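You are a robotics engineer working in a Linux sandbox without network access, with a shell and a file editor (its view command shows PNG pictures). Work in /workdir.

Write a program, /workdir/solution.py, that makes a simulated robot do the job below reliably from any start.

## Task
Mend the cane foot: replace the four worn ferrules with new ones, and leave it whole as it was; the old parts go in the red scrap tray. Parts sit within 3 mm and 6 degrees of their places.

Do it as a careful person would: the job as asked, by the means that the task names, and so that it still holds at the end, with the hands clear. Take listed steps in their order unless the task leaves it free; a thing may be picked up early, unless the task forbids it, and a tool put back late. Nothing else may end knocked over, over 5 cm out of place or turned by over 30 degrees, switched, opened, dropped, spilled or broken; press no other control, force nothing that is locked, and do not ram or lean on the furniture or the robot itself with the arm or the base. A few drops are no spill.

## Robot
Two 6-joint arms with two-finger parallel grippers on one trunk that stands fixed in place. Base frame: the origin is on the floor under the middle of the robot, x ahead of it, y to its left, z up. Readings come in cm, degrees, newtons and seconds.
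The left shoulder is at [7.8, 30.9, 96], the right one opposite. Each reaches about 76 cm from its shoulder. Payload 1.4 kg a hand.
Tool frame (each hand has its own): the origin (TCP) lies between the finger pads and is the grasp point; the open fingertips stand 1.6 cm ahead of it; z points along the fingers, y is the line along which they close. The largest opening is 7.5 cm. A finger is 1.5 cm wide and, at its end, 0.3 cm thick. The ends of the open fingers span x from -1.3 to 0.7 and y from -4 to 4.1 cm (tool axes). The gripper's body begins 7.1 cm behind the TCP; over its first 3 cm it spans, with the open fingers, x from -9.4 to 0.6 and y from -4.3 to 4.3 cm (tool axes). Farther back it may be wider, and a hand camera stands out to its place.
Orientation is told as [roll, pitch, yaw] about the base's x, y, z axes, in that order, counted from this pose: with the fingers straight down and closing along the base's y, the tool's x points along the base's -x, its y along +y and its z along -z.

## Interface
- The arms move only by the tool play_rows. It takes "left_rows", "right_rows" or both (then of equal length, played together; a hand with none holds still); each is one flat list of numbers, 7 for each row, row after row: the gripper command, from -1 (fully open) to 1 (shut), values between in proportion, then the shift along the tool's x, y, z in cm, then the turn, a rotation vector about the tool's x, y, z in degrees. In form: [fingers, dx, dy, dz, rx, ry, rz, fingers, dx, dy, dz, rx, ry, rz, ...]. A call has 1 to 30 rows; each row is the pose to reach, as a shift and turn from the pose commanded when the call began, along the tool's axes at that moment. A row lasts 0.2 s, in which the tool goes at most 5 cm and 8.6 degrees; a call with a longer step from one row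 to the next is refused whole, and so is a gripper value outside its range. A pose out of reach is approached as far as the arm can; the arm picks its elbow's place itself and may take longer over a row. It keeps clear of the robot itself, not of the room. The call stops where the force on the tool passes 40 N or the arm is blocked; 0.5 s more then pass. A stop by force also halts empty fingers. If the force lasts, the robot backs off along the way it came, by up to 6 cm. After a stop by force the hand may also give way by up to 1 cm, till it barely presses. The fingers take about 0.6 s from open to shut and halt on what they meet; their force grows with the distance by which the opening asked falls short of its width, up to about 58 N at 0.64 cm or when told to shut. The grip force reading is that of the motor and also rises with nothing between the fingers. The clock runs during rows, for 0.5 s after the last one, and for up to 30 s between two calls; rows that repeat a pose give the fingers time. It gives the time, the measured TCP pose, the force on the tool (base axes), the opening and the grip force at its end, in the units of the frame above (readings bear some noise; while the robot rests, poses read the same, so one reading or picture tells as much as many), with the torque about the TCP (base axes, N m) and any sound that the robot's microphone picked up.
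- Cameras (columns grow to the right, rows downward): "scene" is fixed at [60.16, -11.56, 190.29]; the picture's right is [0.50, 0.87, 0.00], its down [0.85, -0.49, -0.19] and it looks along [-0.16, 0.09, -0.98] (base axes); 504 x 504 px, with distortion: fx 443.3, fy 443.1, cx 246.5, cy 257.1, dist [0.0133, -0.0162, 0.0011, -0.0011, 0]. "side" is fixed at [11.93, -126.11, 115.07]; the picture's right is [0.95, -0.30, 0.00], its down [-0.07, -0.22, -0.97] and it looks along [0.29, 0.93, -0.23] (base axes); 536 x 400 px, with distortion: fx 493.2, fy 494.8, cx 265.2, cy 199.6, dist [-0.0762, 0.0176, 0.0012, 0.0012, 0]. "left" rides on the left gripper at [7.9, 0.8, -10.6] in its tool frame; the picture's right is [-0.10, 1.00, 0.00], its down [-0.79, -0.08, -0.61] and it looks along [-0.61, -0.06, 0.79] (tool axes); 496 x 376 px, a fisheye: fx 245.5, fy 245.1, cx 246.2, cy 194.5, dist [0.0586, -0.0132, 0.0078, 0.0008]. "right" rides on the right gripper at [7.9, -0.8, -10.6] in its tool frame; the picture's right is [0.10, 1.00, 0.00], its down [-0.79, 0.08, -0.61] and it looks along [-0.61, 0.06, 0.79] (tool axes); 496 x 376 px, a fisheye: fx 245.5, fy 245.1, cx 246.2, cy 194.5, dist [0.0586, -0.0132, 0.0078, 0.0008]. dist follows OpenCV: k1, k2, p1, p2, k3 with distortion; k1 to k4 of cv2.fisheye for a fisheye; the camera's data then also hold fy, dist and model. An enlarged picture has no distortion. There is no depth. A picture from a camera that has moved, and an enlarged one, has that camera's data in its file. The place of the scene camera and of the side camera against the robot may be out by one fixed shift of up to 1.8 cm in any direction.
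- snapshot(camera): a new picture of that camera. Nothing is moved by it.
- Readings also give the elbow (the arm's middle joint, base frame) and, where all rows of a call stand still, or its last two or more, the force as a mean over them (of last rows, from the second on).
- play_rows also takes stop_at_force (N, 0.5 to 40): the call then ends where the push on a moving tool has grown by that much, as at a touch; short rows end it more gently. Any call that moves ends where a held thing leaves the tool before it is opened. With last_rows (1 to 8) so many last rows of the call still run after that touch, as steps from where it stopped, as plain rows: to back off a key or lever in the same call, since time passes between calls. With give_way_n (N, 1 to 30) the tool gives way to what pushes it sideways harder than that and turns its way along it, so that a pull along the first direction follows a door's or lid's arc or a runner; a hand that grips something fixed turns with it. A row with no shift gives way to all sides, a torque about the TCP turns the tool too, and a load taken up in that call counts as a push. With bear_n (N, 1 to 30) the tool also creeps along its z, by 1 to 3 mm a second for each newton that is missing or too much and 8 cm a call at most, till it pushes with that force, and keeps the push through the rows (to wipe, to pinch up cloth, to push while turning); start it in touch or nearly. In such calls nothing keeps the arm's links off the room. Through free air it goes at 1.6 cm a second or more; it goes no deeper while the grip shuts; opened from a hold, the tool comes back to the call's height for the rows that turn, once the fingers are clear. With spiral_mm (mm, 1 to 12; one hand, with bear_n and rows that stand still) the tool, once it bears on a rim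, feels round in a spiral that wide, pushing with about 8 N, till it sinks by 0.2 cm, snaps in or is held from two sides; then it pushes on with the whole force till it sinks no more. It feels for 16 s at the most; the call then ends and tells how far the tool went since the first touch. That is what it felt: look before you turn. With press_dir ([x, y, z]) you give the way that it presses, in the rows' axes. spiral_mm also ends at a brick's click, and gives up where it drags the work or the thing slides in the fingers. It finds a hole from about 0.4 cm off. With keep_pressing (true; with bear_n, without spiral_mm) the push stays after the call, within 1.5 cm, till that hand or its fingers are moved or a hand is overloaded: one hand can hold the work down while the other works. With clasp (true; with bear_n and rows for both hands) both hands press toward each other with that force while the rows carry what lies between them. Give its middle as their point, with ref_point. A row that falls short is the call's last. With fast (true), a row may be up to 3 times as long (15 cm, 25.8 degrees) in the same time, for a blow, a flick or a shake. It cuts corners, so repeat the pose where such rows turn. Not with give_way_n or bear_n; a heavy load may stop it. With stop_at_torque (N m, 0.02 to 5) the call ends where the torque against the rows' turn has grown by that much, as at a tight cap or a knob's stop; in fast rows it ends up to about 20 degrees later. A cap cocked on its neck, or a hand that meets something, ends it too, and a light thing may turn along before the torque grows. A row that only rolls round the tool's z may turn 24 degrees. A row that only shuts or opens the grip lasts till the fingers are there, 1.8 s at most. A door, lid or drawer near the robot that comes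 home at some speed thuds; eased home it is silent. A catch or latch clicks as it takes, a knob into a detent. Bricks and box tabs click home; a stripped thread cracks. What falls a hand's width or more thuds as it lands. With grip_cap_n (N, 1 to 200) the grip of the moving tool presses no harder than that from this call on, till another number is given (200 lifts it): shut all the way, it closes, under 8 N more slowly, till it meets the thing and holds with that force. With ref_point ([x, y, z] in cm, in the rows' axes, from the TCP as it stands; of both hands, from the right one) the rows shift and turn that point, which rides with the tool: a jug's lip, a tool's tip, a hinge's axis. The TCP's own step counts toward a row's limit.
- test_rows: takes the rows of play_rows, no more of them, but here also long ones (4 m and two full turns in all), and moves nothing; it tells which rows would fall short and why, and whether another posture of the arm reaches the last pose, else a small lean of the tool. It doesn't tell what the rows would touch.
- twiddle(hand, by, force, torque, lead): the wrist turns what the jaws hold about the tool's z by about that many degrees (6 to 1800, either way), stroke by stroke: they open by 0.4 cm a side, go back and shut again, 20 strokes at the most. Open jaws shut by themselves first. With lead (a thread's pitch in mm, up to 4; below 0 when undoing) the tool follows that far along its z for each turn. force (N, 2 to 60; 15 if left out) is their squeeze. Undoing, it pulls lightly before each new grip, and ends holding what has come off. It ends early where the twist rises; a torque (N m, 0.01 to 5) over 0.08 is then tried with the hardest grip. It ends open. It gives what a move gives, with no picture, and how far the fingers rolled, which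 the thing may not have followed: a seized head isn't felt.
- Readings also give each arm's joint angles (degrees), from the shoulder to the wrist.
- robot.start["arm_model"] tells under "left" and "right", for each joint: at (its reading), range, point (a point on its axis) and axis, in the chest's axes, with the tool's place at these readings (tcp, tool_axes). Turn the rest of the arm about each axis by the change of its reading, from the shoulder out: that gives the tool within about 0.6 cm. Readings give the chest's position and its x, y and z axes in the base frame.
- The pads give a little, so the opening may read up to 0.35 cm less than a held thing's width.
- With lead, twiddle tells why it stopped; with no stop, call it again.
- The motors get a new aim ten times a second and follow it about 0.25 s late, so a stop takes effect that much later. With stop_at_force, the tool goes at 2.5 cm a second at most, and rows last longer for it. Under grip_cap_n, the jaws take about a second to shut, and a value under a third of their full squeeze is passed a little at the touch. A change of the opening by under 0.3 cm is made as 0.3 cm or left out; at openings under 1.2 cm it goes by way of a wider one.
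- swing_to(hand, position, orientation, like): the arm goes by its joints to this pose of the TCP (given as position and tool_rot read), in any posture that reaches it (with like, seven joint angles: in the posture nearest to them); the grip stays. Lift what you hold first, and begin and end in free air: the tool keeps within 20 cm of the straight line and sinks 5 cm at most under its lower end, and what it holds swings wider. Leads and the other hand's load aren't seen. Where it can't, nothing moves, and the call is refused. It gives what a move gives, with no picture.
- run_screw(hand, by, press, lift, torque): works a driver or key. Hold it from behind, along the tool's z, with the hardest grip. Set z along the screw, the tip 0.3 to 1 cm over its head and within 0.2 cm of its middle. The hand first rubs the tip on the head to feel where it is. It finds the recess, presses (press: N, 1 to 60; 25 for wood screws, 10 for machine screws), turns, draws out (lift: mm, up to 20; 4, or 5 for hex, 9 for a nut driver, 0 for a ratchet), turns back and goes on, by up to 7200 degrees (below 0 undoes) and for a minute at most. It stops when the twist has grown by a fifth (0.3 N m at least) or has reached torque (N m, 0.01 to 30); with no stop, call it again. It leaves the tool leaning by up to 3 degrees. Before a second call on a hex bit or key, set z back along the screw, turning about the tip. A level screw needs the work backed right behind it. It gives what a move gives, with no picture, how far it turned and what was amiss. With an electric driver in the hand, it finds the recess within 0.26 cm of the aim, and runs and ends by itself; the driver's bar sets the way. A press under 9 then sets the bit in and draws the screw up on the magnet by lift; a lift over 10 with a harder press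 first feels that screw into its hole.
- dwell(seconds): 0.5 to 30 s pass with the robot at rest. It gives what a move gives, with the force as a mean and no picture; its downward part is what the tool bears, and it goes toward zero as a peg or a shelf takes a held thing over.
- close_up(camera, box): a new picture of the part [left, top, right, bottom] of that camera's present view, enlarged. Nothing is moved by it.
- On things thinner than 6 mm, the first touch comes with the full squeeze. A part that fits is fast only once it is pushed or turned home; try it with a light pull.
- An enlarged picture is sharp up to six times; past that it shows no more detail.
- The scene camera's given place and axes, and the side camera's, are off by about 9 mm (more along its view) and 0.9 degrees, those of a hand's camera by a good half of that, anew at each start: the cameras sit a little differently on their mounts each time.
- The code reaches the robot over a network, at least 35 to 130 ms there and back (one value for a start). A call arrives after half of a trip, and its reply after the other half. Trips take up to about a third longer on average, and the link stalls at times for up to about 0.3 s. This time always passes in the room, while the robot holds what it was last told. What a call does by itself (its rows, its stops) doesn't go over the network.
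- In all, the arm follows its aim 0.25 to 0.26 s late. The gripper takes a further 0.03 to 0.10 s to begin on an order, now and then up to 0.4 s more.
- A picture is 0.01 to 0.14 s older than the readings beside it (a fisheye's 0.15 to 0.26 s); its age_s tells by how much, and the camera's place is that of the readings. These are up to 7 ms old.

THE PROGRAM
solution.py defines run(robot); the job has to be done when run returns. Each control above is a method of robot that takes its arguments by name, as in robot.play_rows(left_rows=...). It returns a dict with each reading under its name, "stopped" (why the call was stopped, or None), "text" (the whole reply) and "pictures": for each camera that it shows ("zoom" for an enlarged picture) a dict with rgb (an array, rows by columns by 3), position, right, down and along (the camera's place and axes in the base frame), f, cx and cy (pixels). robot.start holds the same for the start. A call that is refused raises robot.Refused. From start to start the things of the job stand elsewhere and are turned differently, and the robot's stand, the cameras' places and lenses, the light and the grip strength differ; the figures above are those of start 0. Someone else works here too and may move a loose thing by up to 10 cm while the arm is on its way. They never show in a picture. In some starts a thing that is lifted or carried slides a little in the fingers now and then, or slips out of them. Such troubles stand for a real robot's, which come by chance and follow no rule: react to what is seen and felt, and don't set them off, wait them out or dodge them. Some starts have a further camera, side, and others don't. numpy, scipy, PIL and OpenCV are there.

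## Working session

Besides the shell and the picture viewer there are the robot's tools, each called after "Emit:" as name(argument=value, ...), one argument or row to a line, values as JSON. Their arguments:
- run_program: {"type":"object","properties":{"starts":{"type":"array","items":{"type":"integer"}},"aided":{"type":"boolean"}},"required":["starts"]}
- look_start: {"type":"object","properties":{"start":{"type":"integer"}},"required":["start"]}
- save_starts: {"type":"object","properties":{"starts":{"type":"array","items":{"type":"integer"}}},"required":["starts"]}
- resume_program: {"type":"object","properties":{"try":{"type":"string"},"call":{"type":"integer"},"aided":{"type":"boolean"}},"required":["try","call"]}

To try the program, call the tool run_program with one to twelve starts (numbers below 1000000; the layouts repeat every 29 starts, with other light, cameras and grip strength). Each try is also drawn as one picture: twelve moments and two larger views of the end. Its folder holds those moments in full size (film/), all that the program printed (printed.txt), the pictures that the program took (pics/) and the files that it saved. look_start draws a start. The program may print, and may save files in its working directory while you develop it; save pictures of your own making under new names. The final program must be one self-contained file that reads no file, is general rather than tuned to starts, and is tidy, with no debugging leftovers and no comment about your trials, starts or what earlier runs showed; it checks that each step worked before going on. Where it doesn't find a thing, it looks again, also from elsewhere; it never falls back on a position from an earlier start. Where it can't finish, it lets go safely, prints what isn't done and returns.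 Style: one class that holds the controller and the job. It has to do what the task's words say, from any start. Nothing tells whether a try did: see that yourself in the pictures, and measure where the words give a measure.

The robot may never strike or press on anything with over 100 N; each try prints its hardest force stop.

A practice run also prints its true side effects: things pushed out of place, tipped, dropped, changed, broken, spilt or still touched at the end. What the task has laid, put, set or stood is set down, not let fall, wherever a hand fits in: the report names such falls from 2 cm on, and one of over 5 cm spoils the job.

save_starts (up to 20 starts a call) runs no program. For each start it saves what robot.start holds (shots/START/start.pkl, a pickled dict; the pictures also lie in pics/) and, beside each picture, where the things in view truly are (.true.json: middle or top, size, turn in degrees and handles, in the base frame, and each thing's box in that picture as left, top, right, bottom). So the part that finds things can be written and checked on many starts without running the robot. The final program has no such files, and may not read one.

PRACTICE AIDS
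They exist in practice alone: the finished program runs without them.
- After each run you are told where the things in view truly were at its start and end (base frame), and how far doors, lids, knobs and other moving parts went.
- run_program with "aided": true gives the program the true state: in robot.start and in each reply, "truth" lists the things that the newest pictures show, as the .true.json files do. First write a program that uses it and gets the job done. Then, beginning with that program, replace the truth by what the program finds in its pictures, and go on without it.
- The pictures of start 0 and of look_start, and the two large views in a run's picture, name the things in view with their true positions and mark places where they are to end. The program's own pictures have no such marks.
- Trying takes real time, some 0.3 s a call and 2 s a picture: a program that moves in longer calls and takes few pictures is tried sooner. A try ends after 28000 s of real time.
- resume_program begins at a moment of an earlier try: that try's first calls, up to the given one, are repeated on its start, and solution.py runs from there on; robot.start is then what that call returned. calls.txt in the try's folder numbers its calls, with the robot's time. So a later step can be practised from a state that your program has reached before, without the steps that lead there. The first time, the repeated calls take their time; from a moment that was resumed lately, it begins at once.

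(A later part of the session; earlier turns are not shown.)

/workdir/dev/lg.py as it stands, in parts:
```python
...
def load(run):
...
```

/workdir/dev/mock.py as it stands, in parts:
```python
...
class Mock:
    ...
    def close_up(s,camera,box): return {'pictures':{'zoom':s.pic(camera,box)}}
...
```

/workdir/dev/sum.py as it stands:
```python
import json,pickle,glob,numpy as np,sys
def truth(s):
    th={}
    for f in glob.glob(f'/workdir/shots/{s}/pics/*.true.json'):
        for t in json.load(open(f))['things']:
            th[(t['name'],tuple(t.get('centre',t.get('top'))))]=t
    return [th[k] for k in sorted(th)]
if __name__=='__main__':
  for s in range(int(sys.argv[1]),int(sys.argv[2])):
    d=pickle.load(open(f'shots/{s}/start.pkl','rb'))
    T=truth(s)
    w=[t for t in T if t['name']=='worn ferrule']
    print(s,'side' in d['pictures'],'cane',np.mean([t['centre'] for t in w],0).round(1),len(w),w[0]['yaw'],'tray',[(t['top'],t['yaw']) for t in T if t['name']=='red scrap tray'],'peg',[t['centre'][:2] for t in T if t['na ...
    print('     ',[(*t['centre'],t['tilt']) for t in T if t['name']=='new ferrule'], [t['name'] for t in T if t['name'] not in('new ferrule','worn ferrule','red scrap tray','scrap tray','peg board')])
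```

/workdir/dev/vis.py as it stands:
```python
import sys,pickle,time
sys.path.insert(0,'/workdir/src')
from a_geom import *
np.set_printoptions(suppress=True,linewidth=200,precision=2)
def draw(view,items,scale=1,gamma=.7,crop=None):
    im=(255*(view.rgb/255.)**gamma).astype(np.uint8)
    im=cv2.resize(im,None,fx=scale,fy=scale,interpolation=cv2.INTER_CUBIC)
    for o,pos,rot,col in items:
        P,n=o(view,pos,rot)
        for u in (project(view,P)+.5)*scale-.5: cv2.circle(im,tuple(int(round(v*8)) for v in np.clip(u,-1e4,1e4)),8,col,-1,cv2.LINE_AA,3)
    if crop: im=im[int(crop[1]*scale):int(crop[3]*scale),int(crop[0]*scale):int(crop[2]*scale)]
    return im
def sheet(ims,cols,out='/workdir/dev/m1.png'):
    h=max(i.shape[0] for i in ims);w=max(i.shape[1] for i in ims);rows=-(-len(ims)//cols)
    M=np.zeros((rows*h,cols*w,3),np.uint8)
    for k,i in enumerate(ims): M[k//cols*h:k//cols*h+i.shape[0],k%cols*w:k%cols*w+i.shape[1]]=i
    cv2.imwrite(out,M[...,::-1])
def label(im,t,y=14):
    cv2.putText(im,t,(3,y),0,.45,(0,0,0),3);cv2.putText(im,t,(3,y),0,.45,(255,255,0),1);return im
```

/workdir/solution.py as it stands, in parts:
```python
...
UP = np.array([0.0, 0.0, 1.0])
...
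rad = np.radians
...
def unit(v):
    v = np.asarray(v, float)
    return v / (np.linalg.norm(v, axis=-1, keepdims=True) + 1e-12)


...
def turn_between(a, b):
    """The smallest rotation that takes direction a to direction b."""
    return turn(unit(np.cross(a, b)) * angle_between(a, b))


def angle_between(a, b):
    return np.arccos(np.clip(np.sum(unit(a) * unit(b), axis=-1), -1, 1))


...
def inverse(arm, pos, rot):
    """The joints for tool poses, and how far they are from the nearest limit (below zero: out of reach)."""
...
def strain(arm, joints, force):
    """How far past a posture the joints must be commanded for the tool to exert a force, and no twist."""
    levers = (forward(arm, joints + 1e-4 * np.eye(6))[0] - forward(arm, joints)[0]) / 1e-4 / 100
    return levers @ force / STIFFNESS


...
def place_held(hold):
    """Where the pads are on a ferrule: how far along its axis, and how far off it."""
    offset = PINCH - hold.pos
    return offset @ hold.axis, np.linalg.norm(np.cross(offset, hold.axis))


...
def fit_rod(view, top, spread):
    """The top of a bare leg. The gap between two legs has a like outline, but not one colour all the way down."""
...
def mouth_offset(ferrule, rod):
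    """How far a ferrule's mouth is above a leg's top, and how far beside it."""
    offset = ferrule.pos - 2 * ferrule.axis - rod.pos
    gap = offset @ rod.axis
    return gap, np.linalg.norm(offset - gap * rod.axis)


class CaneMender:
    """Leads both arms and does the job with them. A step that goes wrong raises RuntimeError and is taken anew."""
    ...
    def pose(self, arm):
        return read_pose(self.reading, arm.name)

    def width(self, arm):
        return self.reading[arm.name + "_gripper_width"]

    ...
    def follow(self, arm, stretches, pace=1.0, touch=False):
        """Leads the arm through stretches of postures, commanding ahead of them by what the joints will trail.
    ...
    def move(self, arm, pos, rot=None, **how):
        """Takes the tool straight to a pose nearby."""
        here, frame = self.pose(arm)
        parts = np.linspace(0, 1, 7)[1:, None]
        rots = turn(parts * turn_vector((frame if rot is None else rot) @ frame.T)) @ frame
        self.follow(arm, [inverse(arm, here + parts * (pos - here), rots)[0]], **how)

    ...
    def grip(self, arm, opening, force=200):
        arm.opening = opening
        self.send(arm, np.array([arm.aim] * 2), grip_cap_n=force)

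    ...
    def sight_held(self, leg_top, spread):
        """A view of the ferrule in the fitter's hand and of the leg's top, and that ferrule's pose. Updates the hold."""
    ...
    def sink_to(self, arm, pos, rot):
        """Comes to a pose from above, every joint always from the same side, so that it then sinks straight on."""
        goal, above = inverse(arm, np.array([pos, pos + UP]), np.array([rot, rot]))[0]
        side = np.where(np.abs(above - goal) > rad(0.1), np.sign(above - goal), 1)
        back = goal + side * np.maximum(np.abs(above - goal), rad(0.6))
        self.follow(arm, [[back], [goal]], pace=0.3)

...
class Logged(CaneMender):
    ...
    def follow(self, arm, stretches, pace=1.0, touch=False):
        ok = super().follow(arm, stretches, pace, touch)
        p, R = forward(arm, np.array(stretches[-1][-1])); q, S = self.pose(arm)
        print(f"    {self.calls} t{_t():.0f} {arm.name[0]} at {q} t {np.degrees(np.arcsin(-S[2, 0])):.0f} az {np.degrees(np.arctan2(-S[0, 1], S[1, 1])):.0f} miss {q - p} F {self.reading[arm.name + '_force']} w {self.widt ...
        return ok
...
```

```bash
cd /workdir; ls runs | tr '\n' ' '; for r in 014_start0 014_start1 014_start4 014_start12 014_start16 014_start18 014_start21; do python dev/po.py $r; done > /tmp/po.txt; python - <<'E'
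import re,numpy as np
np.set_printoptions(suppress=True,linewidth=220,precision=2,sign=' ')
prev=None
for l in open('/tmp/po.txt'):
    if l.startswith('=='): print(l.strip()); prev=None; continue
    a=[np.array(x.split(),float) for x in re.findall(r'\[([^\]]*)\]',l)]
    n=int(l.split()[0]); isrod=' rod ' in l[:10]; tt=re.findall(r'tilt (-?\d+)',l); w=re.findall(r' w ([\d.]+)',l)[0]
    c,ax,ra,tc,err=a
    rel=ax[:2]-ra
    s=f"{n} tool {tt[0]} w {w} true c {tc} tilt {tt[1]:>2} seen rel {rel} mouth~{(tc[:2]-2*rel)} zerr {err[2]:.2f}"
    if not isrod and prev and prev[0]: print('  ',prev[1])
    if not isrod: print('       ->',s)
    prev=(isrod,s)
E
```

```text
003_start0 004_start0 005_start0 006_start0 007_start0 007_start2 008_start0 008_start1 008_start12 008_start16 008_start4 008_start9 009_start16 010_start0 010_start1 010_start12 010_start16 010_start4 010_start9 011_start4 012_start4 013_start4 014_start0 014_start1 014_start12 014_start16 014_start18 014_start21 014_start4 014_start9 == 014_start0
   85 tool 51 w 2.96 true c [ 0.07 -0.19  2.4 ] tilt  1 seen rel [ 0.  0.] mouth~[ 0.07 -0.19] zerr -0.01
       -> 87 tool 52 w 2.96 true c [ 0.45 -0.04  1.7 ] tilt  9 seen rel [ 0.16 -0.01] mouth~[ 0.13 -0.02] zerr -0.03
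   92 tool 61 w 2.96 true c [-0.26  0.11  2.6 ] tilt  1 seen rel [-0.01  0.  ] mouth~[-0.24  0.11] zerr -0.02
       -> 94 tool 62 w 3.09 true c [ 0.   0.   1.4] tilt  1 seen rel [-0.01  0.01] mouth~[ 0.02 -0.02] zerr -0.12
       -> 96 tool 62 w 3.12 true c [ 0.   0.  -0.3] tilt  1 seen rel [-0.01  0.01] mouth~[ 0.02 -0.02] zerr -0.10
   134 tool 50 w 3.09 true c [-0.09  0.04  2.6 ] tilt  1 seen rel [ 0.01  0.  ] mouth~[-0.11  0.04] zerr -0.11
       -> 136 tool 50 w 3.09 true c [ 0.   0.   1.1] tilt  1 seen rel [ 0.  0.] mouth~[ 0.  0.] zerr -0.11
       -> 138 tool 50 w 3.09 true c [ 0.   0.  -0.1] tilt  0 seen rel [ 0.01  0.  ] mouth~[-0.02  0.  ] zerr -0.06
   172 tool 50 w 3.09 true c [-0.04 -0.14  2.5 ] tilt  1 seen rel [ 0.   -0.01] mouth~[-0.04 -0.12] zerr -0.05
       -> 174 tool 50 w 3.09 true c [ 0.   0.   1.4] tilt  1 seen rel [ 0.01 -0.01] mouth~[-0.02  0.02] zerr -0.13
       -> 176 tool 50 w 3.09 true c [ 0.   0.   0.1] tilt  1 seen rel [ 0.02 -0.01] mouth~[-0.04  0.02] zerr -0.05
   210 tool 50 w 3.09 true c [-0.05 -0.08  2.5 ] tilt  1 seen rel [ 0.02  0.  ] mouth~[-0.09 -0.08] zerr -0.02
       -> 212 tool 51 w 3.12 true c [ 0.25 -0.16  1.9 ] tilt  6 seen rel [ 0.1  -0.01] mouth~[ 0.05 -0.14] zerr -0.17
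   215 tool 56 w 3.09 true c [-0.22  0.02  2.6 ] tilt  1 seen rel [ 0.01  0.  ] mouth~[-0.24  0.02] zerr -0.05
       -> 217 tool 56 w 3.09 true c [-0.14 -0.03  1.2 ] tilt  3 seen rel [-0.06  0.01] mouth~[-0.02 -0.05] zerr 0.03
       -> 219 tool 57 w 3.09 true c [ 0.  0.  0.] tilt  3 seen rel [-0.06  0.  ] mouth~[ 0.12  0.  ] zerr -0.07
== 014_start1
   92 tool 49 w 3.04 true c [-0.35 -0.07  2.5 ] tilt  1 seen rel [-0.01  0.  ] mouth~[-0.33 -0.07] zerr -0.14
       -> 94 tool 51 w 2.88 true c [-0.08 -0.18  2.1 ] tilt  9 seen rel [ 0.01 -0.02] mouth~[-0.1  -0.14] zerr -0.10
   101 tool 59 w 2.91 true c [ 0.   0.   2.5] tilt  1 seen rel [ 0.01  0.  ] mouth~[-0.02  0.  ] zerr -0.03
       -> 103 tool 60 w 2.94 true c [ 0.22  0.02  1.8 ] tilt  6 seen rel [ 0.1  -0.01] mouth~[ 0.02  0.04] zerr -0.08
   106 tool 65 w 2.91 true c [ 0.   0.   2.5] tilt  1 seen rel [-0.05 -0.01] mouth~[ 0.1   0.02] zerr -0.00
       -> 108 tool 67 w 3.1 true c [ 0.32 -0.01  1.7 ] tilt  7 seen rel [ 0.02 -0.02] mouth~[ 0.28  0.03] zerr 0.01
   113 tool 72 w 3.1 true c [-0.09  0.04  2.5 ] tilt  1 seen rel [ 0.04 -0.01] mouth~[-0.17  0.06] zerr -0.02
       -> 115 tool 72 w 3.1 true c [-0.09  0.03  1.2 ] tilt  2 seen rel [-0.02 -0.01] mouth~[-0.05  0.05] zerr 0.01
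       -> 117 tool 72 w 3.1 true c [ 0.  0.  0.] tilt  2 seen rel [-0.07 -0.01] mouth~[ 0.14  0.02] zerr -0.02
   152 tool 48 w 3.1 true c [ 0.02 -0.14  2.5 ] tilt  2 seen rel [ 0.01  0.  ] mouth~[-0.   -0.14] zerr -0.09
       -> 154 tool 49 w 3.1 true c [ 0.3 -0.1  1.8] tilt  6 seen rel [ 0.07 -0.01] mouth~[ 0.16 -0.08] zerr -0.07
   157 tool 53 w 3.1 true c [ 0.   0.   2.5] tilt  2 seen rel [ 0.01  0.  ] mouth~[-0.02  0.  ] zerr -0.02
       -> 159 tool 53 w 3.1 true c [ 0.08 -0.06  1.2 ] tilt  2 seen rel [ 0.  0.] mouth~[ 0.08 -0.06] zerr -0.05
       -> 161 tool 53 w 3.1 true c [ 0.   0.   0.2] tilt  2 seen rel [-0.05  0.  ] mouth~[ 0.1  0. ] zerr -0.03
   197 tool 48 w 2.94 true c [ 0.22  0.03  2.4 ] tilt  3 seen rel [ 0.  0.] mouth~[ 0.22  0.03] zerr 0.06
       -> 199 tool 49 w 3.1 true c [ 0.32 -0.    1.7 ] tilt  8 seen rel [ 0.09  0.  ] mouth~[ 0.14 -0.  ] zerr -0.03
   204 tool 54 w 3.1 true c [-0.03 -0.09  2.5 ] tilt  3 seen rel [ 0.02  0.  ] mouth~[-0.07 -0.09] zerr -0.03
       -> 206 tool 55 w 3.1 true c [ 0.19 -0.06  1.8 ] tilt  4 seen rel [ 0.04  0.  ] mouth~[ 0.11 -0.06] zerr -0.07
   209 tool 58 w 3.1 true c [ 0.13  0.06  2.5 ] tilt  2 seen rel [ 0.03  0.  ] mouth~[ 0.07  0.06] zerr 0.00
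       -> 211 tool 57 w 3.1 true c [ 0.09 -0.03  1.1 ] tilt  2 seen rel [ 0.03  0.  ] mouth~[ 0.03 -0.03] zerr -0.03
       -> 213 tool 57 w 3.1 true c [ 0.   0.  -0.1] tilt  1 seen rel [-0.13 -0.03] mouth~[ 0.26  0.06] zerr 0.03
   261 tool 57 w 3.1 true c [ 0.06  0.08  2.5 ] tilt  1 seen rel [-0.01 -0.01] mouth~[ 0.08  0.1 ] zerr -0.01
       -> 263 tool 57 w 3.1 true c [ 0.   0.   1.2] tilt  1 seen rel [ 0.  0.] mouth~[ 0.  0.] zerr -0.07
       -> 265 tool 57 w 3.1 true c [ 0.   0.  -0.1] tilt  2 seen rel [ 0.01 -0.01] mouth~[-0.02  0.02] zerr -0.08
== 014_start4
   120 tool 45 w 2.94 true c [ 0.   0.   2.4] tilt  1 seen rel [-0.03  0.01] mouth~[ 0.06 -0.02] zerr -0.03
       -> 122 tool 45 w 3.1 true c [ 0.   0.   1.1] tilt  1 seen rel [-0.03  0.01] mouth~[ 0.06 -0.02] zerr -0.06
       -> 124 tool 45 w 3.12 true c [ 0.  0.  0.] tilt  2 seen rel [-0.06  0.01] mouth~[ 0.12 -0.02] zerr -0.07
   145 tool 48 w 3.12 true c [-0.2 -0.1  2.4] tilt  1 seen rel [-0.03  0.02] mouth~[-0.14 -0.14] zerr 0.10
       -> 147 tool 49 w 3.12 true c [ 0.2 -0.1  1.7] tilt  5 seen rel [ 0.08  0.  ] mouth~[ 0.04 -0.1 ] zerr 0.08
   152 tool 53 w 3.12 true c [-0.2  0.   2.3] tilt  0 seen rel [ 0.01  0.  ] mouth~[-0.22  0.  ] zerr -0.05
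       -> 154 tool 54 w 3.12 true c [ 0.   0.   1.3] tilt  1 seen rel [-0.01  0.  ] mouth~[ 0.02  0.  ] zerr -0.05
       -> 156 tool 54 w 3.12 true c [ 0.  0.  0.] tilt  0 seen rel [ 0.01  0.  ] mouth~[-0.02  0.  ] zerr -0.03
   178 tool 47 w 3.12 true c [ 0.05  0.13  2.7 ] tilt  2 seen rel [-0.04  0.02] mouth~[ 0.13  0.09] zerr -0.05
       -> 180 tool 47 w 3.12 true c [ 0.   0.   1.2] tilt  3 seen rel [-0.06  0.02] mouth~[ 0.12 -0.04] zerr -0.06
       -> 182 tool 47 w 3.12 true c [ 0.   0.   0.1] tilt  2 seen rel [-0.06  0.02] mouth~[ 0.12 -0.04] zerr -0.07
   204 tool 45 w 3.1 true c [-0.12 -0.08  2.3 ] tilt  1 seen rel [-0.04  0.01] mouth~[-0.04 -0.1 ] zerr 0.18
       -> 206 tool 46 w 3.1 true c [ 0.08 -0.12  1.8 ] tilt  2 seen rel [ 0.  0.] mouth~[ 0.08 -0.12] zerr 0.09
   211 tool 46 w 3.1 true c [-0.13 -0.18  2.7 ] tilt  0 seen rel [ 0.  0.] mouth~[-0.13 -0.18] zerr -0.04
       -> 213 tool 46 w 3.1 true c [-0.03 -0.2   1.8 ] tilt  1 seen rel [-0.01 -0.01] mouth~[-0.01 -0.18] zerr -0.06
   216 tool 46 w 3.1 true c [ 0.1  -0.01  2.6 ] tilt  1 seen rel [-0.01  0.  ] mouth~[ 0.12 -0.01] zerr -0.05
       -> 218 tool 45 w 3.1 true c [-0.02 -0.1   1.2 ] tilt  1 seen rel [-0.01 -0.01] mouth~[ 0.   -0.08] zerr 0.08
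       -> 220 tool 46 w 3.1 true c [-0.02 -0.1  -0.2 ] tilt  2 seen rel [-0.03 -0.01] mouth~[ 0.04 -0.08] zerr 0.10
== 014_start12
   204 tool 48 w 3.11 true c [-0.09 -0.04  2.3 ] tilt  0 seen rel [ 0.03  0.  ] mouth~[-0.15 -0.04] zerr -0.07
       -> 206 tool 48 w 3.11 true c [ 0.   0.   1.3] tilt  1 seen rel [ 0.02  0.  ] mouth~[-0.04  0.  ] zerr -0.11
       -> 208 tool 48 w 3.11 true c [ 0.  0.  0.] tilt  1 seen rel [-0.02 -0.01] mouth~[ 0.04  0.02] zerr -0.05
== 014_start16
   88 tool 47 w 3.1 true c [-0.22 -0.02  2.7 ] tilt  0 seen rel [ 0.  0.] mouth~[-0.22 -0.02] zerr -0.09
       -> 90 tool 48 w 3.1 true c [ 0.   0.   1.7] tilt  1 seen rel [ 0.   -0.01] mouth~[ 0.    0.02] zerr -0.08
   93 tool 49 w 3.1 true c [-0.09  0.03  2.6 ] tilt  1 seen rel [-0.01 -0.01] mouth~[-0.07  0.05] zerr -0.06
       -> 95 tool 49 w 3.1 true c [-0.09  0.03  1.2 ] tilt  3 seen rel [-0.04  0.  ] mouth~[-0.01  0.03] zerr -0.09
       -> 97 tool 49 w 3.1 true c [ 0.   0.   0.1] tilt  3 seen rel [-0.04  0.  ] mouth~[ 0.08  0.  ] zerr -0.08
   140 tool 47 w 3.12 true c [ 0.05  0.09  2.6 ] tilt  1 seen rel [-0.01  0.01] mouth~[ 0.07  0.07] zerr 0.01
       -> 142 tool 47 w 3.12 true c [ 0.   0.   1.1] tilt  1 seen rel [-0.02  0.01] mouth~[ 0.04 -0.02] zerr 0.02
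       -> 144 tool 47 w 3.12 true c [ 0.   0.  -0.2] tilt  1 seen rel [ 0.01  0.02] mouth~[-0.02 -0.04] zerr -0.03
   178 tool 47 w 2.98 true c [ 0.07  0.19  2.7 ] tilt  1 seen rel [-0.02  0.01] mouth~[ 0.11  0.17] zerr -0.04
       -> 180 tool 48 w 3.0 true c [ 0.22  0.02  1.7 ] tilt  6 seen rel [ 0.07  0.01] mouth~[ 0.08  0.  ] zerr -0.07
   185 tool 50 w 3.1 true c [-0.06  0.13  2.6 ] tilt  2 seen rel [ 0.  0.] mouth~[-0.06  0.13] zerr -0.01
       -> 187 tool 50 w 3.1 true c [ 0.   0.   1.2] tilt  1 seen rel [-0.02  0.01] mouth~[ 0.04 -0.02] zerr -0.02
       -> 189 tool 50 w 3.1 true c [ 0.09 -0.04  0.4 ] tilt  3 seen rel [ 0.02  0.01] mouth~[ 0.05 -0.06] zerr -0.12
   226 tool 47 w 3.1 true c [ 0.04  0.09  2.4 ] tilt  1 seen rel [ 0.02  0.  ] mouth~[ 0.    0.09] zerr 0.03
       -> 228 tool 47 w 3.1 true c [ 0.09 -0.04  1.2 ] tilt  1 seen rel [ 0.02  0.01] mouth~[ 0.05 -0.06] zerr 0.01
       -> 230 tool 47 w 3.1 true c [ 0.   0.  -0.2] tilt  1 seen rel [ 0.03  0.  ] mouth~[-0.06  0.  ] zerr 0.03
== 014_start18
   83 tool 49 w 2.94 true c [ 0.   0.   2.4] tilt  1 seen rel [ 0.04  0.01] mouth~[-0.08 -0.02] zerr -0.01
       -> 85 tool 51 w 3.11 true c [ 0.31  0.05  1.7 ] tilt  8 seen rel [ 0.16  0.01] mouth~[-0.01  0.03] zerr -0.09
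   88 tool 59 w 3.12 true c [-0.05 -0.13  2.6 ] tilt  1 seen rel [-0.01 -0.01] mouth~[-0.03 -0.11] zerr -0.04
       -> 90 tool 59 w 3.12 true c [ 0.04 -0.09  1.2 ] tilt  1 seen rel [ 0.01 -0.02] mouth~[ 0.02 -0.05] zerr -0.03
       -> 92 tool 59 w 3.12 true c [ 0.   0.  -0.1] tilt  1 seen rel [ 0.01 -0.02] mouth~[-0.02  0.04] zerr -0.03
   132 tool 52 w 3.09 true c [-0.28  0.11  2.5 ] tilt  1 seen rel [ 0.01  0.  ] mouth~[-0.3   0.11] zerr -0.06
       -> 134 tool 53 w 3.1 true c [-0.09  0.04  1.4 ] tilt  4 seen rel [-0.03  0.01] mouth~[-0.03  0.02] zerr -0.07
       -> 136 tool 53 w 3.1 true c [ 0.   0.   0.1] tilt  3 seen rel [-0.02  0.01] mouth~[ 0.04 -0.02] zerr -0.04
   173 tool 48 w 2.99 true c [-0.22 -0.02  2.7 ] tilt  1 seen rel [ 0.   -0.01] mouth~[-0.22  0.  ] zerr -0.15
       -> 175 tool 48 w 3.08 true c [-0.09 -0.05  1.4 ] tilt  2 seen rel [-0.05 -0.02] mouth~[ 0.01 -0.01] zerr -0.11
       -> 177 tool 48 w 3.14 true c [ 0.  0.  0.] tilt  1 seen rel [-0.08 -0.02] mouth~[ 0.16  0.04] zerr -0.01
   213 tool 49 w 3.11 true c [ 0.   0.   2.6] tilt  1 seen rel [ 0.  0.] mouth~[ 0.  0.] zerr -0.09
       -> 215 tool 49 w 3.11 true c [ 0.   0.   1.2] tilt  1 seen rel [-0.02  0.  ] mouth~[ 0.04  0.  ] zerr -0.06
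       -> 217 tool 49 w 3.11 true c [ 0.  0.  0.] tilt  1 seen rel [-0.11  0.  ] mouth~[ 0.22  0.  ] zerr -0.05
== 014_start21
   163 tool 47 w 2.95 true c [-0.09  0.04  2.5 ] tilt  1 seen rel [ 0.02  0.  ] mouth~[-0.13  0.04] zerr -0.17
       -> 165 tool 48 w 2.95 true c [ 0.22  0.01  1.7 ] tilt  7 seen rel [ 0.09 -0.01] mouth~[ 0.04  0.03] zerr -0.06
   170 tool 47 w 3.1 true c [ 0.   0.   2.8] tilt  1 seen rel [-0.01  0.  ] mouth~[ 0.02  0.  ] zerr -0.11
       -> 172 tool 46 w 3.1 true c [ 0.   0.   1.1] tilt  2 seen rel [-0.06  0.  ] mouth~[ 0.12  0.  ] zerr -0.12
       -> 174 tool 47 w 3.1 true c [ 0.   0.  -0.1] tilt  1 seen rel [ 0.   -0.01] mouth~[ 0.    0.02] zerr -0.20
   210 tool 58 w 3.02 true c [-0.22  0.05  2.5 ] tilt  1 seen rel [ 0.01  0.02] mouth~[-0.24  0.01] zerr -0.08
       -> 212 tool 60 w 3.02 true c [ 0.14  0.01  2.2 ] tilt 13 seen rel [ 0.11  0.01] mouth~[-0.08 -0.01] zerr -0.16
   217 tool 72 w 3.02 true c [-0.22  0.05  2.5 ] tilt  2 seen rel [ 0.04  0.02] mouth~[-0.3   0.01] zerr 0.01
       -> 219 tool 72 w 3.1 true c [-0.14 -0.02  1.1 ] tilt  5 seen rel [-0.03  0.02] mouth~[-0.08 -0.06] zerr 0.05
       -> 221 tool 73 w 3.1 true c [ 0.   0.   0.2] tilt  2 seen rel [-0.03  0.02] mouth~[ 0.06 -0.04] zerr 0.08
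   260 tool 52 w 3.1 true c [-0.09  0.05  2.7 ] tilt  1 seen rel [-0.01  0.  ] mouth~[-0.07  0.05] zerr -0.08
       -> 262 tool 52 w 3.1 true c [ 0.   0.   1.3] tilt  2 seen rel [-0.05  0.  ] mouth~[ 0.1  0. ] zerr -0.05
       -> 264 tool 52 w 3.1 true c [ 0.  0.  0.] tilt  2 seen rel [-0.05  0.  ] mouth~[ 0.1  0. ] zerr -0.00
   297 tool 58 w 3.06 true c [-0.08  0.05  2.6 ] tilt  0 seen rel [-0.02  0.01] mouth~[-0.04  0.03] zerr -0.01
       -> 299 tool 58 w 3.1 true c [ 0.   0.   1.3] tilt  2 seen rel [-0.04  0.01] mouth~[ 0.08 -0.02] zerr -0.07
       -> 301 tool 59 w 3.1 true c [ 0.08 -0.05  0.6 ] tilt  3 seen rel [ 0.04  0.01] mouth~[ 0.   -0.07] zerr -0.10
```

```bash
cd /workdir; cat dev/mkexp.py; cat /tmp/x3.py; grep -n -A14 "put_on #" runs/014_start1/printed.txt | head -30 | cut -c1-170
```

```text
"""python dev/mkexp.py RUN call hand body.py -> solution.py for resume_program"""
import sys,re;sys.path.insert(0,'/workdir/dev')
from lg import *
run,call,hand,body=sys.argv[1:5];call=int(call)
n=int(run.split('start')[1]);d=pickle.load(open(f'/workdir/shots/{n}/start.pkl','rb'));a=arm_geometry(d,hand)
V,F,P=load(run);aim=[p for p in P if p[1]<=call and p[2]==hand][-1][3][-1]
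src=''.join(re.sub(r'^from \w_\w+ import \*\n','',open(f'/workdir/src/{m}.py').read()) for m in('a_geom','b_arm','c_scene','d_plan'))
src+=f'''
np.set_printoptions(suppress=True,linewidth=200,precision=1)
H={hand!r}
arm=Record(base=np.array({a.base.tolist()}),shoulder={complex(a.shoulder)},links=np.array({a.links.tolist()}),wrist=np.array({a.wrist.tolist()}),limits=np.array({a.limits.tolist()}),aim=np.array({aim.tolist()}))
def play(robot,aims,g=1,show=True,**o):
    here,frame=forward(arm,arm.aim);pos,rot=forward(arm,np.array(aims))
    rows=np.c_[np.full(len(pos),g),(pos-here)@frame,np.degrees(turn_vector(frame.T@rot))]
    r=robot.play_rows(**{{H+'_rows':rows.ravel().tolist()}},**o);arm.joints=inverse(arm,*read_pose(r,H))[0];arm.aim=aims[-1];arm.r=r
    if show: print(r['t'],len(aims),'at',r[H+'_position'],'lead',np.degrees(arm.aim-arm.joints),'F',r[H+'_force'],'w',r[H+'_gripper_width'],r[H+'_finger_force'],r['stopped'],[l for l in r['text'].split('\\n') if 'heard' in l])
    if r['stopped']: arm.aim=arm.joints
    return r
'''+open(body).read()
open('/workdir/solution.py','w').write(src)
def run(robot):
    r=play(robot,[arm.aim])
    q=arm.joints;q0=q
    def sync():
        p,R=forward(arm,q0)
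        e=Rotation.from_matrix(R@FINGERS_DOWN.T).as_euler('xyz',degrees=True)
        r=robot.swing_to(hand=H,position=p.tolist(),orientation=e.tolist());arm.aim=q0
        print('sync',r['t'],r[H+'_position'],r[H+'_tool_rot'],r[H+'_force'],r['stopped'],r[H+'_gripper_width'])
    def ramp(F,n,hold=1,**o):
        goal=q0+strain(arm,q,F*UP);return play(robot,list(np.linspace(arm.aim,goal,n+1)[1:])+[goal]*hold,**o)
    def lead(l,n,hold=4):
        goal=q0+rad(l);print('err',np.linalg.norm(forward(arm,goal)[0]-forward(arm,q)[0]));return play(robot,list(np.linspace(arm.aim,goal,n+1)[1:])+[goal]*hold)
    def tail(r): print('   >>',[l for l in r['text'].split('\n') if not l.startswith(('left','right','chest','t:'))], r.get(H+'_mean force'))
    print('A: joint leads small, error large')
    r=lead([0,-9.3,-9.3,-9.3,0,0],5)
    if not r['stopped']: ramp(0,8)
    sync()
    print('B: wrist lead only')
    r=lead([0,-4,-4,-15,0,0],5)
    if not r['stopped']: ramp(0,8)
    sync()
    print('C: shoulder lead 12, error 14')
    r=lead([0,-12,-4,0,0,0],5)
    if not r['stopped']: ramp(0,8)
    sync()
    print('D: quick push 48')
    ramp(-16,4)
    r=ramp(-48,7,2);tail(r)
    sync()
    print('E: quick pull 42')
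    ramp(16,4)
    r=ramp(42,6,1);tail(r)
    r=robot.dwell(seconds=0.5);print(r['t'],r[H+'_position'],r[H+'_force'])
    r=robot.dwell(seconds=0.5);print(r['t'],r[H+'_position'],r[H+'_force'])
112:put_on #86 t160 [ 43.04 -20.56  84.46]
113-    87 t166 r at [ 42.35 -20.6   91.99] t 44 az 23 miss [-0.02  0.13 -0.11] F [1.1, 0.5, 2.7] w 3.04
114-      fit#88 ferrule 0.90 at [ 43.1  -20.12  90.46] d [ 0.19  0.18 -0.12] axis [-0.   -0.02  1.  ]
115-      fit#88 rod 0.71 at [ 42.6  -20.75  86.23] d [-0.35 -0.26  0.83] axis [-0.06 -0.06  1.  ]
116-    89 t169 r at [ 41.7  -21.34  90.06] t 46 az 22 miss [-0.03 -0.07 -0.17] F [-1.4, 0.7, 3.0] w 3.04
117-      fit#90 ferrule 0.88 at [ 42.62 -20.82  88.55] d [ 0.11  0.05 -0.07] axis [ 0.03 -0.01  1.  ]
118-      fit#90 rod 0.89 at [ 42.73 -20.96  86.22] d [ 0.12 -0.21 -0.02] axis [-0.03 -0.04  1.  ]
119-    91 t172 r at [ 41.59 -21.66  90.17] t 49 az 22 miss [-0.08 -0.05 -0.05] F [-0.4, 0.9, 3.4] w 3.04
120-      fit#92 ferrule 0.90 at [ 42.64 -21.09  88.71] d [ 0.02  0.   -0.01] axis [-0.03 -0.04  1.  ]
121-      fit#92 rod 0.93 at [ 42.77 -20.98  86.35] d [ 0.05 -0.02  0.14] axis [-0.01 -0.04  1.  ]
122-    93 t174 r at [ 42.13 -21.63  89.53] t 51 az 22 miss [0.54 0.03 0.62] F [-2.9, 0.1, 4.3] w 2.88 touch
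123-      fit#94 ferrule 0.68 at [ 42.6  -21.23  88.3 ] d [-0.59 -0.2   0.18] axis [ 0.04 -0.04  1.  ]
124-      fit#94 ferrule 0.73 at [ 42.54 -21.26  88.36] d [-0.64 -0.23  1.44] axis [-0.   -0.06  1.  ]
125-    95 t176 r at [ 42.31 -21.7   92.  ] t 52 az 22 miss [ 0.18 -0.07  0.47] F [1.5, 0.4, -3.4] w 2.91 touch
126-    96 t178 r at [ 42.28 -21.44  90.08] t 52 az 22 miss [-0.01 -0.07 -0.01] F [-0.7, 0.0, 3.9] w 2.91
--
193:put_on #146 t270 [42.84 -3.56 84.46]
194-    147 t276 r at [41.88 -3.34 91.95] t 45 az 38 miss [-0.08  0.11 -0.16] F [4.9, 5.4, -0.6] w 3.1
195-      fit#148 ferrule 0.90 at [42.19 -2.88 90.43] d [-0.19 -0.01 -0.18] axis [ 0.02 -0.03  1.  ]
196-      fit#148 rod 0.87 at [42.63 -3.02 86.26] d [0.17 0.03 0.86] axis [-0.   -0.06  1.  ]
197-    149 t278 r at [42.17 -3.5  90.32] t 46 az 38 miss [-0.12 -0.01 -0.02] F [-1.9, -0.4, 2.0] w 3.1
198-      fit#150 ferrule 0.88 at [42.59 -3.05 88.76] d [ 0.06  0.05 -0.04] axis [ 0.03 -0.01  1.  ]
199-      fit#150 rod 0.79 at [42.54 -3.33 86.13] d [-0.09 -0.31 -0.14] axis [ 0.   -0.05  1.  ]
200-    151 t281 r at [42.13 -4.1  90.25] t 48 az 37 miss [ 0.03 -0.14  0.03] F [-1.7, 0.7, 3.8] w 3.1
201-      fit#152 ferrule 0.78 at [42.59 -3.57 88.73] d [ 0.01  0.01 -0.  ] axis [ 0.   -0.05  1.  ]
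202-      fit#152 rod 0.90 at [42.49 -3.36 86.32] d [-0.05 -0.02  0.19] axis [-0.01 -0.06  1.  ]
203-    153 t283 r at [42.39 -3.91 89.57] t 49 az 37 miss [0.26 0.19 0.64] F [-1.0, 0.0, 5.7] w 3.1 touch
204-      fit#154 ferrule 0.79 at [42.77 -3.39 88.05] d [-0.08 -0.05  0.01] axis [ 0.06 -0.02  1.  ]
205-    155 t285 r at [42.55 -3.9  92.01] t 50 az 37 miss [0.16 0.01 0.44] F [-1.1, 0.8, -4.9] w 3.1 touch
206-    156 t287 r at [42.03 -3.98 90.34] t 53 az 37 miss [ 0.03  0.04 -0.02] F [-1.1, 0.6, 3.5] w 3.1
```

```bash
cd /workdir; cat > dev/mkjob.py <<'E'
"""python dev/mkjob.py RUN call body.py -> solution.py for resume_program, with a CaneMender whose arms are restored (job(robot))"""
import sys,re,base64,zlib;sys.path.insert(0,'/workdir/dev')
from lg import *
run,call,body=sys.argv[1:4];call=int(call)
n=int(run.split('start')[1]);d=pickle.load(open(f'/workdir/shots/{n}/start.pkl','rb'))
class R: start=d
job=CaneMender(R);V,F,P=load(run)
for a in job.arms:
    ps=[p for p in P if p[1]<=call and p[2]==a.name]
    if ps:
        a.aim,a.joints=ps[-1][3][-1],ps[-1][4];a.way=np.sign(ps[-1][3][-1]-ps[-1][3][-3]);a.sag=a.aim-a.joints-a.friction*a.way
    a.lens.rgb=a.lens.rgb*0;a.lens.slopes={}
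state=dict(arms=job.arms,chest=job.chest)
src=''.join(re.sub(r'^from \w_\w+ import \*\n','',open(f'/workdir/src/{m}.py').read()) for m in('a_geom','b_arm','c_scene','d_plan','e_job'))
src+=f'''
import pickle,zlib,base64
np.set_printoptions(suppress=True,linewidth=200,precision=2,sign=' ')
def job(robot,cls=CaneMender):
    j=cls.__new__(cls);vars(j).update(pickle.loads(zlib.decompress(base64.b64decode({base64.b64encode(zlib.compress(pickle.dumps(state)))!r}))))
    j.robot,j.reading,j.told=robot,robot.start,""
    return j
'''+open(body).read()
open('/workdir/solution.py','w').write(src)
E
python - <<'E'
import sys;sys.path.insert(0,'/workdir/dev')
from lg import *
V,F,P=load('014_start1')
h=[f for f in F if f.n==92][0];p,R=V[92].tool
print((h.pos-p)@R,h.axis@R)
E
cat > /tmp/y1.py <<'E'
def run(robot):
    j=job(robot);arm=j.fitter=j.arms[1];arm.opening=0
    arm.hold=Record(pos=np.array(HP),axis=np.array(HA),width=3.2)
    rod=Record(pos=np.array([42.77,-20.98,86.35]),axis=unit(np.array([-.02,-.045,1])));ax=rod.axis
    rot=j.pose(arm)[1];fw=unit(rot[:,2]*[1,1,0]);B=np.array([fw,np.cross(UP,fw),UP]);top=np.array([42.5,-20.5,85.2])
    last={}
    orig=robot.close_up
    def true():
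        r=robot.close_up(camera='right',box=[150,100,350,300]) if 'truth' not in j.reading else j.reading
        ts=[t for t in r['truth'] if t['name']=='new ferrule' and np.linalg.norm(np.array(t['centre'])-top)<8]
        return (f"{B@(np.array(ts[0]['centre'])-top)} t{ts[0]['tilt']}" if ts else '?')+f" w{j.width(arm)}"
    def press(joints,forces,pace):
        j.follow(arm,[[joints+strain(arm,joints,np.array(f)@B)] for f in forces],pace,touch=True)
    trials=[(s,o) for o in [(0,0),(.2,0),(0,.2),(-.25,0),(.12,-.15),(0,0)] for s in 'CBD']
    for s,o in trials:
        off=np.r_[o,0]@B
        j.move(arm,j.pose(arm)[0]+(4.5 if j.pose(arm)[0][2]<89.5 else 3)*UP,touch=True)
        j.grip(arm,0,3)
        for k in range(5):
            view,held=j.sight_held(rod.pos,.4 if k==0 else .25)
            r=fit_rod(view,rod.pos,.4 if k==0 else .25)
            if r.score>.5: rod.pos=r.pos
            aim=Record(pos=rod.pos+off,axis=ax)
            (gap,aside),askew=mouth_offset(held,aim),angle_between(held.axis,ax)
            if .2<gap<1.1 and aside<.1+.03*k and askew<rad(5): break
            rot=turn_between(rot@arm.hold.axis,ax)@rot
            j.sink_to(arm,aim.pos+2.6*ax-rot@arm.hold.pos,rot)
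        p,R=j.pose(arm);t0=true()
        q=inverse(arm,p-(gap+.3)*UP,R)[0]
        j.follow(arm,[[q]],.2,touch=True);t1=true()
        if s=='B': press(q,[[0,0,-4],[0,0,-4]],.3)
        if s=='C': press(q,[[0,0,-3],[-1.5,0,-3],[0,1.5,-3.5],[1.5,0,-3.5],[0,-1.5,-4],[-1.5,0,-4],[0,0,-4]],.4)
        if s=='D':
            j.follow(arm,[[inverse(arm,p-(gap+.3+d)*UP+np.r_[x,y,0]@B,R)[0]] for x,y,d in[(-.4,0,.3),(-.2,.3,.5),(0,0,.7),(-.3,-.3,.9),(-.6,0,1.1),(-.3,0,1.3)]],.4,touch=True)
        t2=true()
        print(s,o,'k',k,'tool %.0f'%np.degrees(np.arcsin(-R[2,0])),'along %.2f'%place_held(arm.hold)[0],'|',t0,'|',t1,'|',t2,'F',j.reading['right_force'],'t',j.reading['t'])
        j.follow(arm,[[q]],.4,touch=True)
E
```

```text
[0.41 0.09 1.85] [-0.73 -0.02 -0.68]
```

```bash
cd /workdir; sed -i '1i HP,HA=[0.41,0.09,1.85],[-0.73,-0.02,-0.68]' /tmp/y1.py; python dev/mkjob.py 014_start1 91 /tmp/y1.py; python -c "import ast;ast.parse(open('solution.py').read())"; wc -c solution.py
```

```text
90860 solution.py
```

Emit:
resume_program(
  try="014_start1",
  call=91,
  aided=true,
)

```text
start 1: the program crashed; ended at 243 s after 47 calls; force stops 0; side effects: quad tip is still touched; picture: runs/015_start1/film.png
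truly, at the start (base frame, cm): new ferrule middle [42.3, 17.0, 75.4], turned -179.0 degrees; new ferrule middle [44.5, 47.8, 76.1], turned 104.0 degrees; new ferrule middle [51.6, 19.8, 75.4], turned -137.0 degrees; new ferrule middle [53.4, 54.0, 75.4], turned 108.0 degrees; worn ferrule middle [42.5, -4.5, 84.4], turned -90.0 degrees; worn ferrule middle [54.5, -4.5, 84.4], turned -90.0 degrees; worn ferrule middle [42.5, -21.5, 84.4], turned -90.0 degrees; worn ferrule middle [54.5, -21.5, 84.4], turned -90.0 degrees; red scrap tray top [58.4, -27.1, 74.4], turned -76.0 degrees; scrap tray middle [58.4, -27.1, 75.7], turned -76.0 degrees; peg board middle [52.4, 42.8, 75.3], turned -71.0 degrees
truly, at the end (base frame, cm): new ferrule middle [42.8, -21.3, 87.9], turned -166.0 degrees; new ferrule middle [44.5, 47.8, 76.1], turned 104.0 degrees; new ferrule middle [51.6, 19.8, 75.4], turned -137.0 degrees; new ferrule middle [53.4, 54.0, 75.4], turned 108.0 degrees; worn ferrule middle [58.7, -27.8, 76.4], turned -82.0 degrees; worn ferrule middle [53.7, -22.9, 76.4], turned -60.0 degrees; worn ferrule middle [52.6, -29.5, 76.4], turned -90.0 degrees; worn ferrule middle [63.3, -26.6, 76.4], turned -98.0 degrees; red scrap tray top [58.4, -26.9, 74.4], turned -77.0 degrees; scrap tray middle [58.4, -26.9, 75.7], turned -77.0 degrees; peg board middle [52.4, 42.8, 75.3], turned -71.0 degrees
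C (0, 0) k 1 tool 49 along 1.22 | [-0.61 -0.93  3.  ] t2 w3.04 | [-0.56 -1.07  2.  ] t2 w3.04 | [-0.75 -0.99  1.4 ] t13 w3.1 F [-6.1, -0.8, 1.2] t 184.2
B (0, 0) k 3 tool 35 along 1.13 | [-0.47 -1.1   2.7 ] t2 w3.1 | [-0.34 -1.05  2.  ] t5 w3.1 | [-0.65 -1.03  1.3 ] t10 w3.1 F [-1.1, 0.1, 3.9] t 200.6
D (0, 0) k 2 tool 27 along 1.09 | [-0.48 -0.88  2.8 ] t2 w3.1 | [-0.58 -0.84  2.  ] t2 w3.1 | [-0.39 -0.92  0.5 ] t1 w3.1 F [-6.3, -1.8, -0.7] t 216.4
C (0.2, 0) k 2 tool 24 along 1.12 | [-0.39 -0.92  2.6 ] t2 w3.1 | [-0.39 -0.92  1.9 ] t1 w3.1 | [-0.75 -0.99  1.4 ] t12 w3.14 F [-7.2, -3.2, -0.9] t 233.1
Traceback (most recent call last):
  File "solution.py", line 1586, in run
    view,held=j.sight_held(rod.pos,.4 if k==0 else .25)
              ~~~~~~~~~~~~^^^^^^^^^^^^^^^^^^^^^^^^^^^^^
  File "solution.py", line 1382, in sight_held
    raise RuntimeError("the ferrule in the hand is not to be seen")
RuntimeError: the ferrule in the hand is not to be seen
```

```bash
cd /workdir; python - <<'E'
s=open('/tmp/y1.py').read()
s=s.replace("top=np.array([42.5,-20.5,85.2])","top=np.array([42.5,-21.5,85.2])")
s=s.replace("[(s,o) for o in [(0,0),(.2,0),(0,.2),(-.25,0),(.12,-.15),(0,0)] for s in 'CBD']","[(s,o) for o in [(.2,0),(.1,.25),(.3,-.15),(-.2,-.15),(.35,0),(.1,-.3)] for s in 'FEA']")
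a=s.index("        if s=='B'");b=s.index("        t2=true()")
s=s[:a]+'''        if s=='E': W=[(-.5,0,.4),(.2,0,.7),(-.6,0,1.0),(.1,0,1.3),(-.2,0,1.5)]
        if s=='F': W=[(-.15-.35*np.cos(k*np.pi/2),.35*np.sin(k*np.pi/2),.2+.15*k) for k in range(9)]+[(-.1,0,1.5)]
        if s=='A': W=[(0,0,.6),(-.5,0,.8)]
        j.follow(arm,[[inverse(arm,p-(gap+.3+d)*UP+np.r_[x,y,0]@B,R)[0]] for x,y,d in W],.4,touch=True)
'''+s[b:]
s=s.replace("        j.follow(arm,[[q]],.4,touch=True)\n","")
s=s.replace("            view,held=j.sight_held(rod.pos,.4 if k==0 else .25)","""            try: view,held=j.sight_held(rod.pos,.4 if k==0 else .25)
            except RuntimeError as e: print(e,true()); return""")
open('/tmp/y1.py','w').write(s)
E
python dev/mkjob.py 014_start1 91 /tmp/y1.py
```

```text
(no output)
```

Emit:
resume_program(
  try="014_start1",
  call=91,
  aided=true,
)

```text
start 1: the program crashed; ended at 374 s after 141 calls; force stops 0; side effects: quad tip is still touched; picture: runs/016_start1/film.png
truly, at the start (base frame, cm): new ferrule middle [42.3, 17.0, 75.4], turned -179.0 degrees; new ferrule middle [44.5, 47.8, 76.1], turned 104.0 degrees; new ferrule middle [51.6, 19.8, 75.4], turned -137.0 degrees; new ferrule middle [53.4, 54.0, 75.4], turned 108.0 degrees; worn ferrule middle [42.5, -4.5, 84.4], turned -90.0 degrees; worn ferrule middle [54.5, -4.5, 84.4], turned -90.0 degrees; worn ferrule middle [42.5, -21.5, 84.4], turned -90.0 degrees; worn ferrule middle [54.5, -21.5, 84.4], turned -90.0 degrees; red scrap tray top [58.4, -27.1, 74.4], turned -76.0 degrees; scrap tray middle [58.4, -27.1, 75.7], turned -76.0 degrees; peg board middle [52.4, 42.8, 75.3], turned -71.0 degrees
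truly, at the end (base frame, cm): new ferrule middle [43.7, -20.3, 89.8], turned -173.0 degrees; new ferrule middle [44.5, 47.8, 76.1], turned 104.0 degrees; new ferrule middle [51.6, 19.8, 75.4], turned -137.0 degrees; new ferrule middle [53.4, 54.0, 75.4], turned 108.0 degrees; worn ferrule middle [58.7, -27.8, 76.4], turned -82.0 degrees; worn ferrule middle [53.7, -22.9, 76.4], turned -60.0 degrees; worn ferrule middle [52.6, -29.5, 76.4], turned -90.0 degrees; worn ferrule middle [63.3, -26.6, 76.4], turned -98.0 degrees; red scrap tray top [58.4, -26.9, 74.4], turned -77.0 degrees; scrap tray middle [58.4, -26.9, 75.7], turned -77.0 degrees; peg board middle [52.4, 42.8, 75.3], turned -71.0 degrees
  0.09  2.7 ] t1 w3.1 | [ 0.13  0.05  1.8 ] t1 w3.1 | [ 0.   0.   0.4] t1 w3.1 F [4.2, 1.7, -0.8] t 197.8
A (0.2, 0) k 2 tool 50 along 1.09 | [ 0.13  0.05  2.7 ] t1 w3.1 | [ 0.13  0.05  1.9 ] t1 w3.1 | [ 0.13  0.05  1.5 ] t4 w3.1 F [4.6, 1.8, 0.0] t 209.0
F (0.1, 0.25) k 2 tool 50 along 1.10 | [ 0.08  0.18  2.7 ] t2 w3.1 | [ 0.13  0.05  1.8 ] t1 w3.1 | [ 0.   0.   0.4] t0 w3.1 F [-5.3, -2.6, 0.6] t 222.6
E (0.1, 0.25) k 2 tool 50 along 1.09 | [-0.01  0.22  2.7 ] t2 w3.1 | [ 0.04  0.09  1.9 ] t1 w3.1 | [ 0.   0.   0.4] t1 w3.1 F [5.1, 0.4, -0.6] t 235.2
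A (0.1, 0.25) k 2 tool 47 along 1.12 | [ 0.03  0.32  2.8 ] t2 w3.1 | [ 0.17  0.14  2.  ] t2 w3.1 | [ 0.   0.   1.4] t2 w3.1 F [5.3, 1.7, 0.6] t 246.3
F (0.3, -0.15) k 2 tool 45 along 1.12 | [ 0.28 -0.12  2.8 ] t1 w3.1 | [ 0.28 -0.12  1.9 ] t4 w3.1 | [ 0.41 -0.06  1.4 ] t14 w3.1 F [-10.0, -2.7, 5.1] t 260.0
E (0.3, -0.15) k 3 tool 58 along 1.02 | [ 0.33 -0.25  2.4 ] t2 w3.1 | [ 0.51 -0.33  2.  ] t2 w3.1 | [ 0.96 -0.3   1.9 ] t16 w3.1 F [3.5, 1.5, 2.1] t 275.7
A (0.3, -0.15) k 3 tool 74 along 0.92 | [ 0.11 -0.26  2.8 ] t4 w3.1 | [ 0.24 -0.21  1.9 ] t4 w3.1 | [ 0.14 -0.17  1.9 ] t5 w3.1 F [2.4, 2.8, 1.3] t 290.3
F (-0.2, -0.15) k 2 tool 79 along 0.90 | [-0.3 -0.2  2.8] t2 w3.1 | [-0.25 -0.33  2.  ] t1 w3.1 | [ 0.34 -0.47  2.  ] t8 w3.1 F [-3.5, -1.1, 5.5] t 303.5
E (-0.2, -0.15) k 4 tool 86 along 0.82 | [-0.72  0.09  4.1 ] t5 w3.1 | [-1.58  0.13  2.8 ] t8 w3.1 | [-2.33  0.66  1.  ] t11 w3.1 F [2.8, 1.7, -3.6] t 322.1
A (-0.2, -0.15) k 4 tool 86 along 0.82 | [-0.62 -0.17  4.  ] t5 w3.1 | [-1.25 -0.12  3.1 ] t8 w3.1 | [-2.18  0.49  2.  ] t10 w3.1 F [2.7, 2.0, -5.6] t 342.2
F (0.35, 0) k 4 tool 86 along 0.82 | [ 0.04  0.09  4.  ] t5 w3.1 | [-0.63  0.05  2.9 ] t8 w3.1 | [-1.76  0.97  0.3 ] t27 w3.1 F [-4.0, -2.2, 5.0] t 368.2
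Traceback (most recent call last):
  File "solution.py", line 1594, in run
    j.sink_to(arm,aim.pos+2.6*ax-rot@arm.hold.pos,rot)
    ~~~~~~~~~^^^^^^^^^^^^^^^^^^^^^^^^^^^^^^^^^^^^^^^^^
  File "solution.py", line 1437, in sink_to
    self.follow(arm, [[back], [goal]], pace=0.3)
    ~~~~~~~~~~~^^^^^^^^^^^^^^^^^^^^^^^^^^^^^^^^^
  File "solution.py", line 912, in follow
    raise RuntimeError(f"something holds the {arm.name} arm back")
RuntimeError: something holds the right arm back
```

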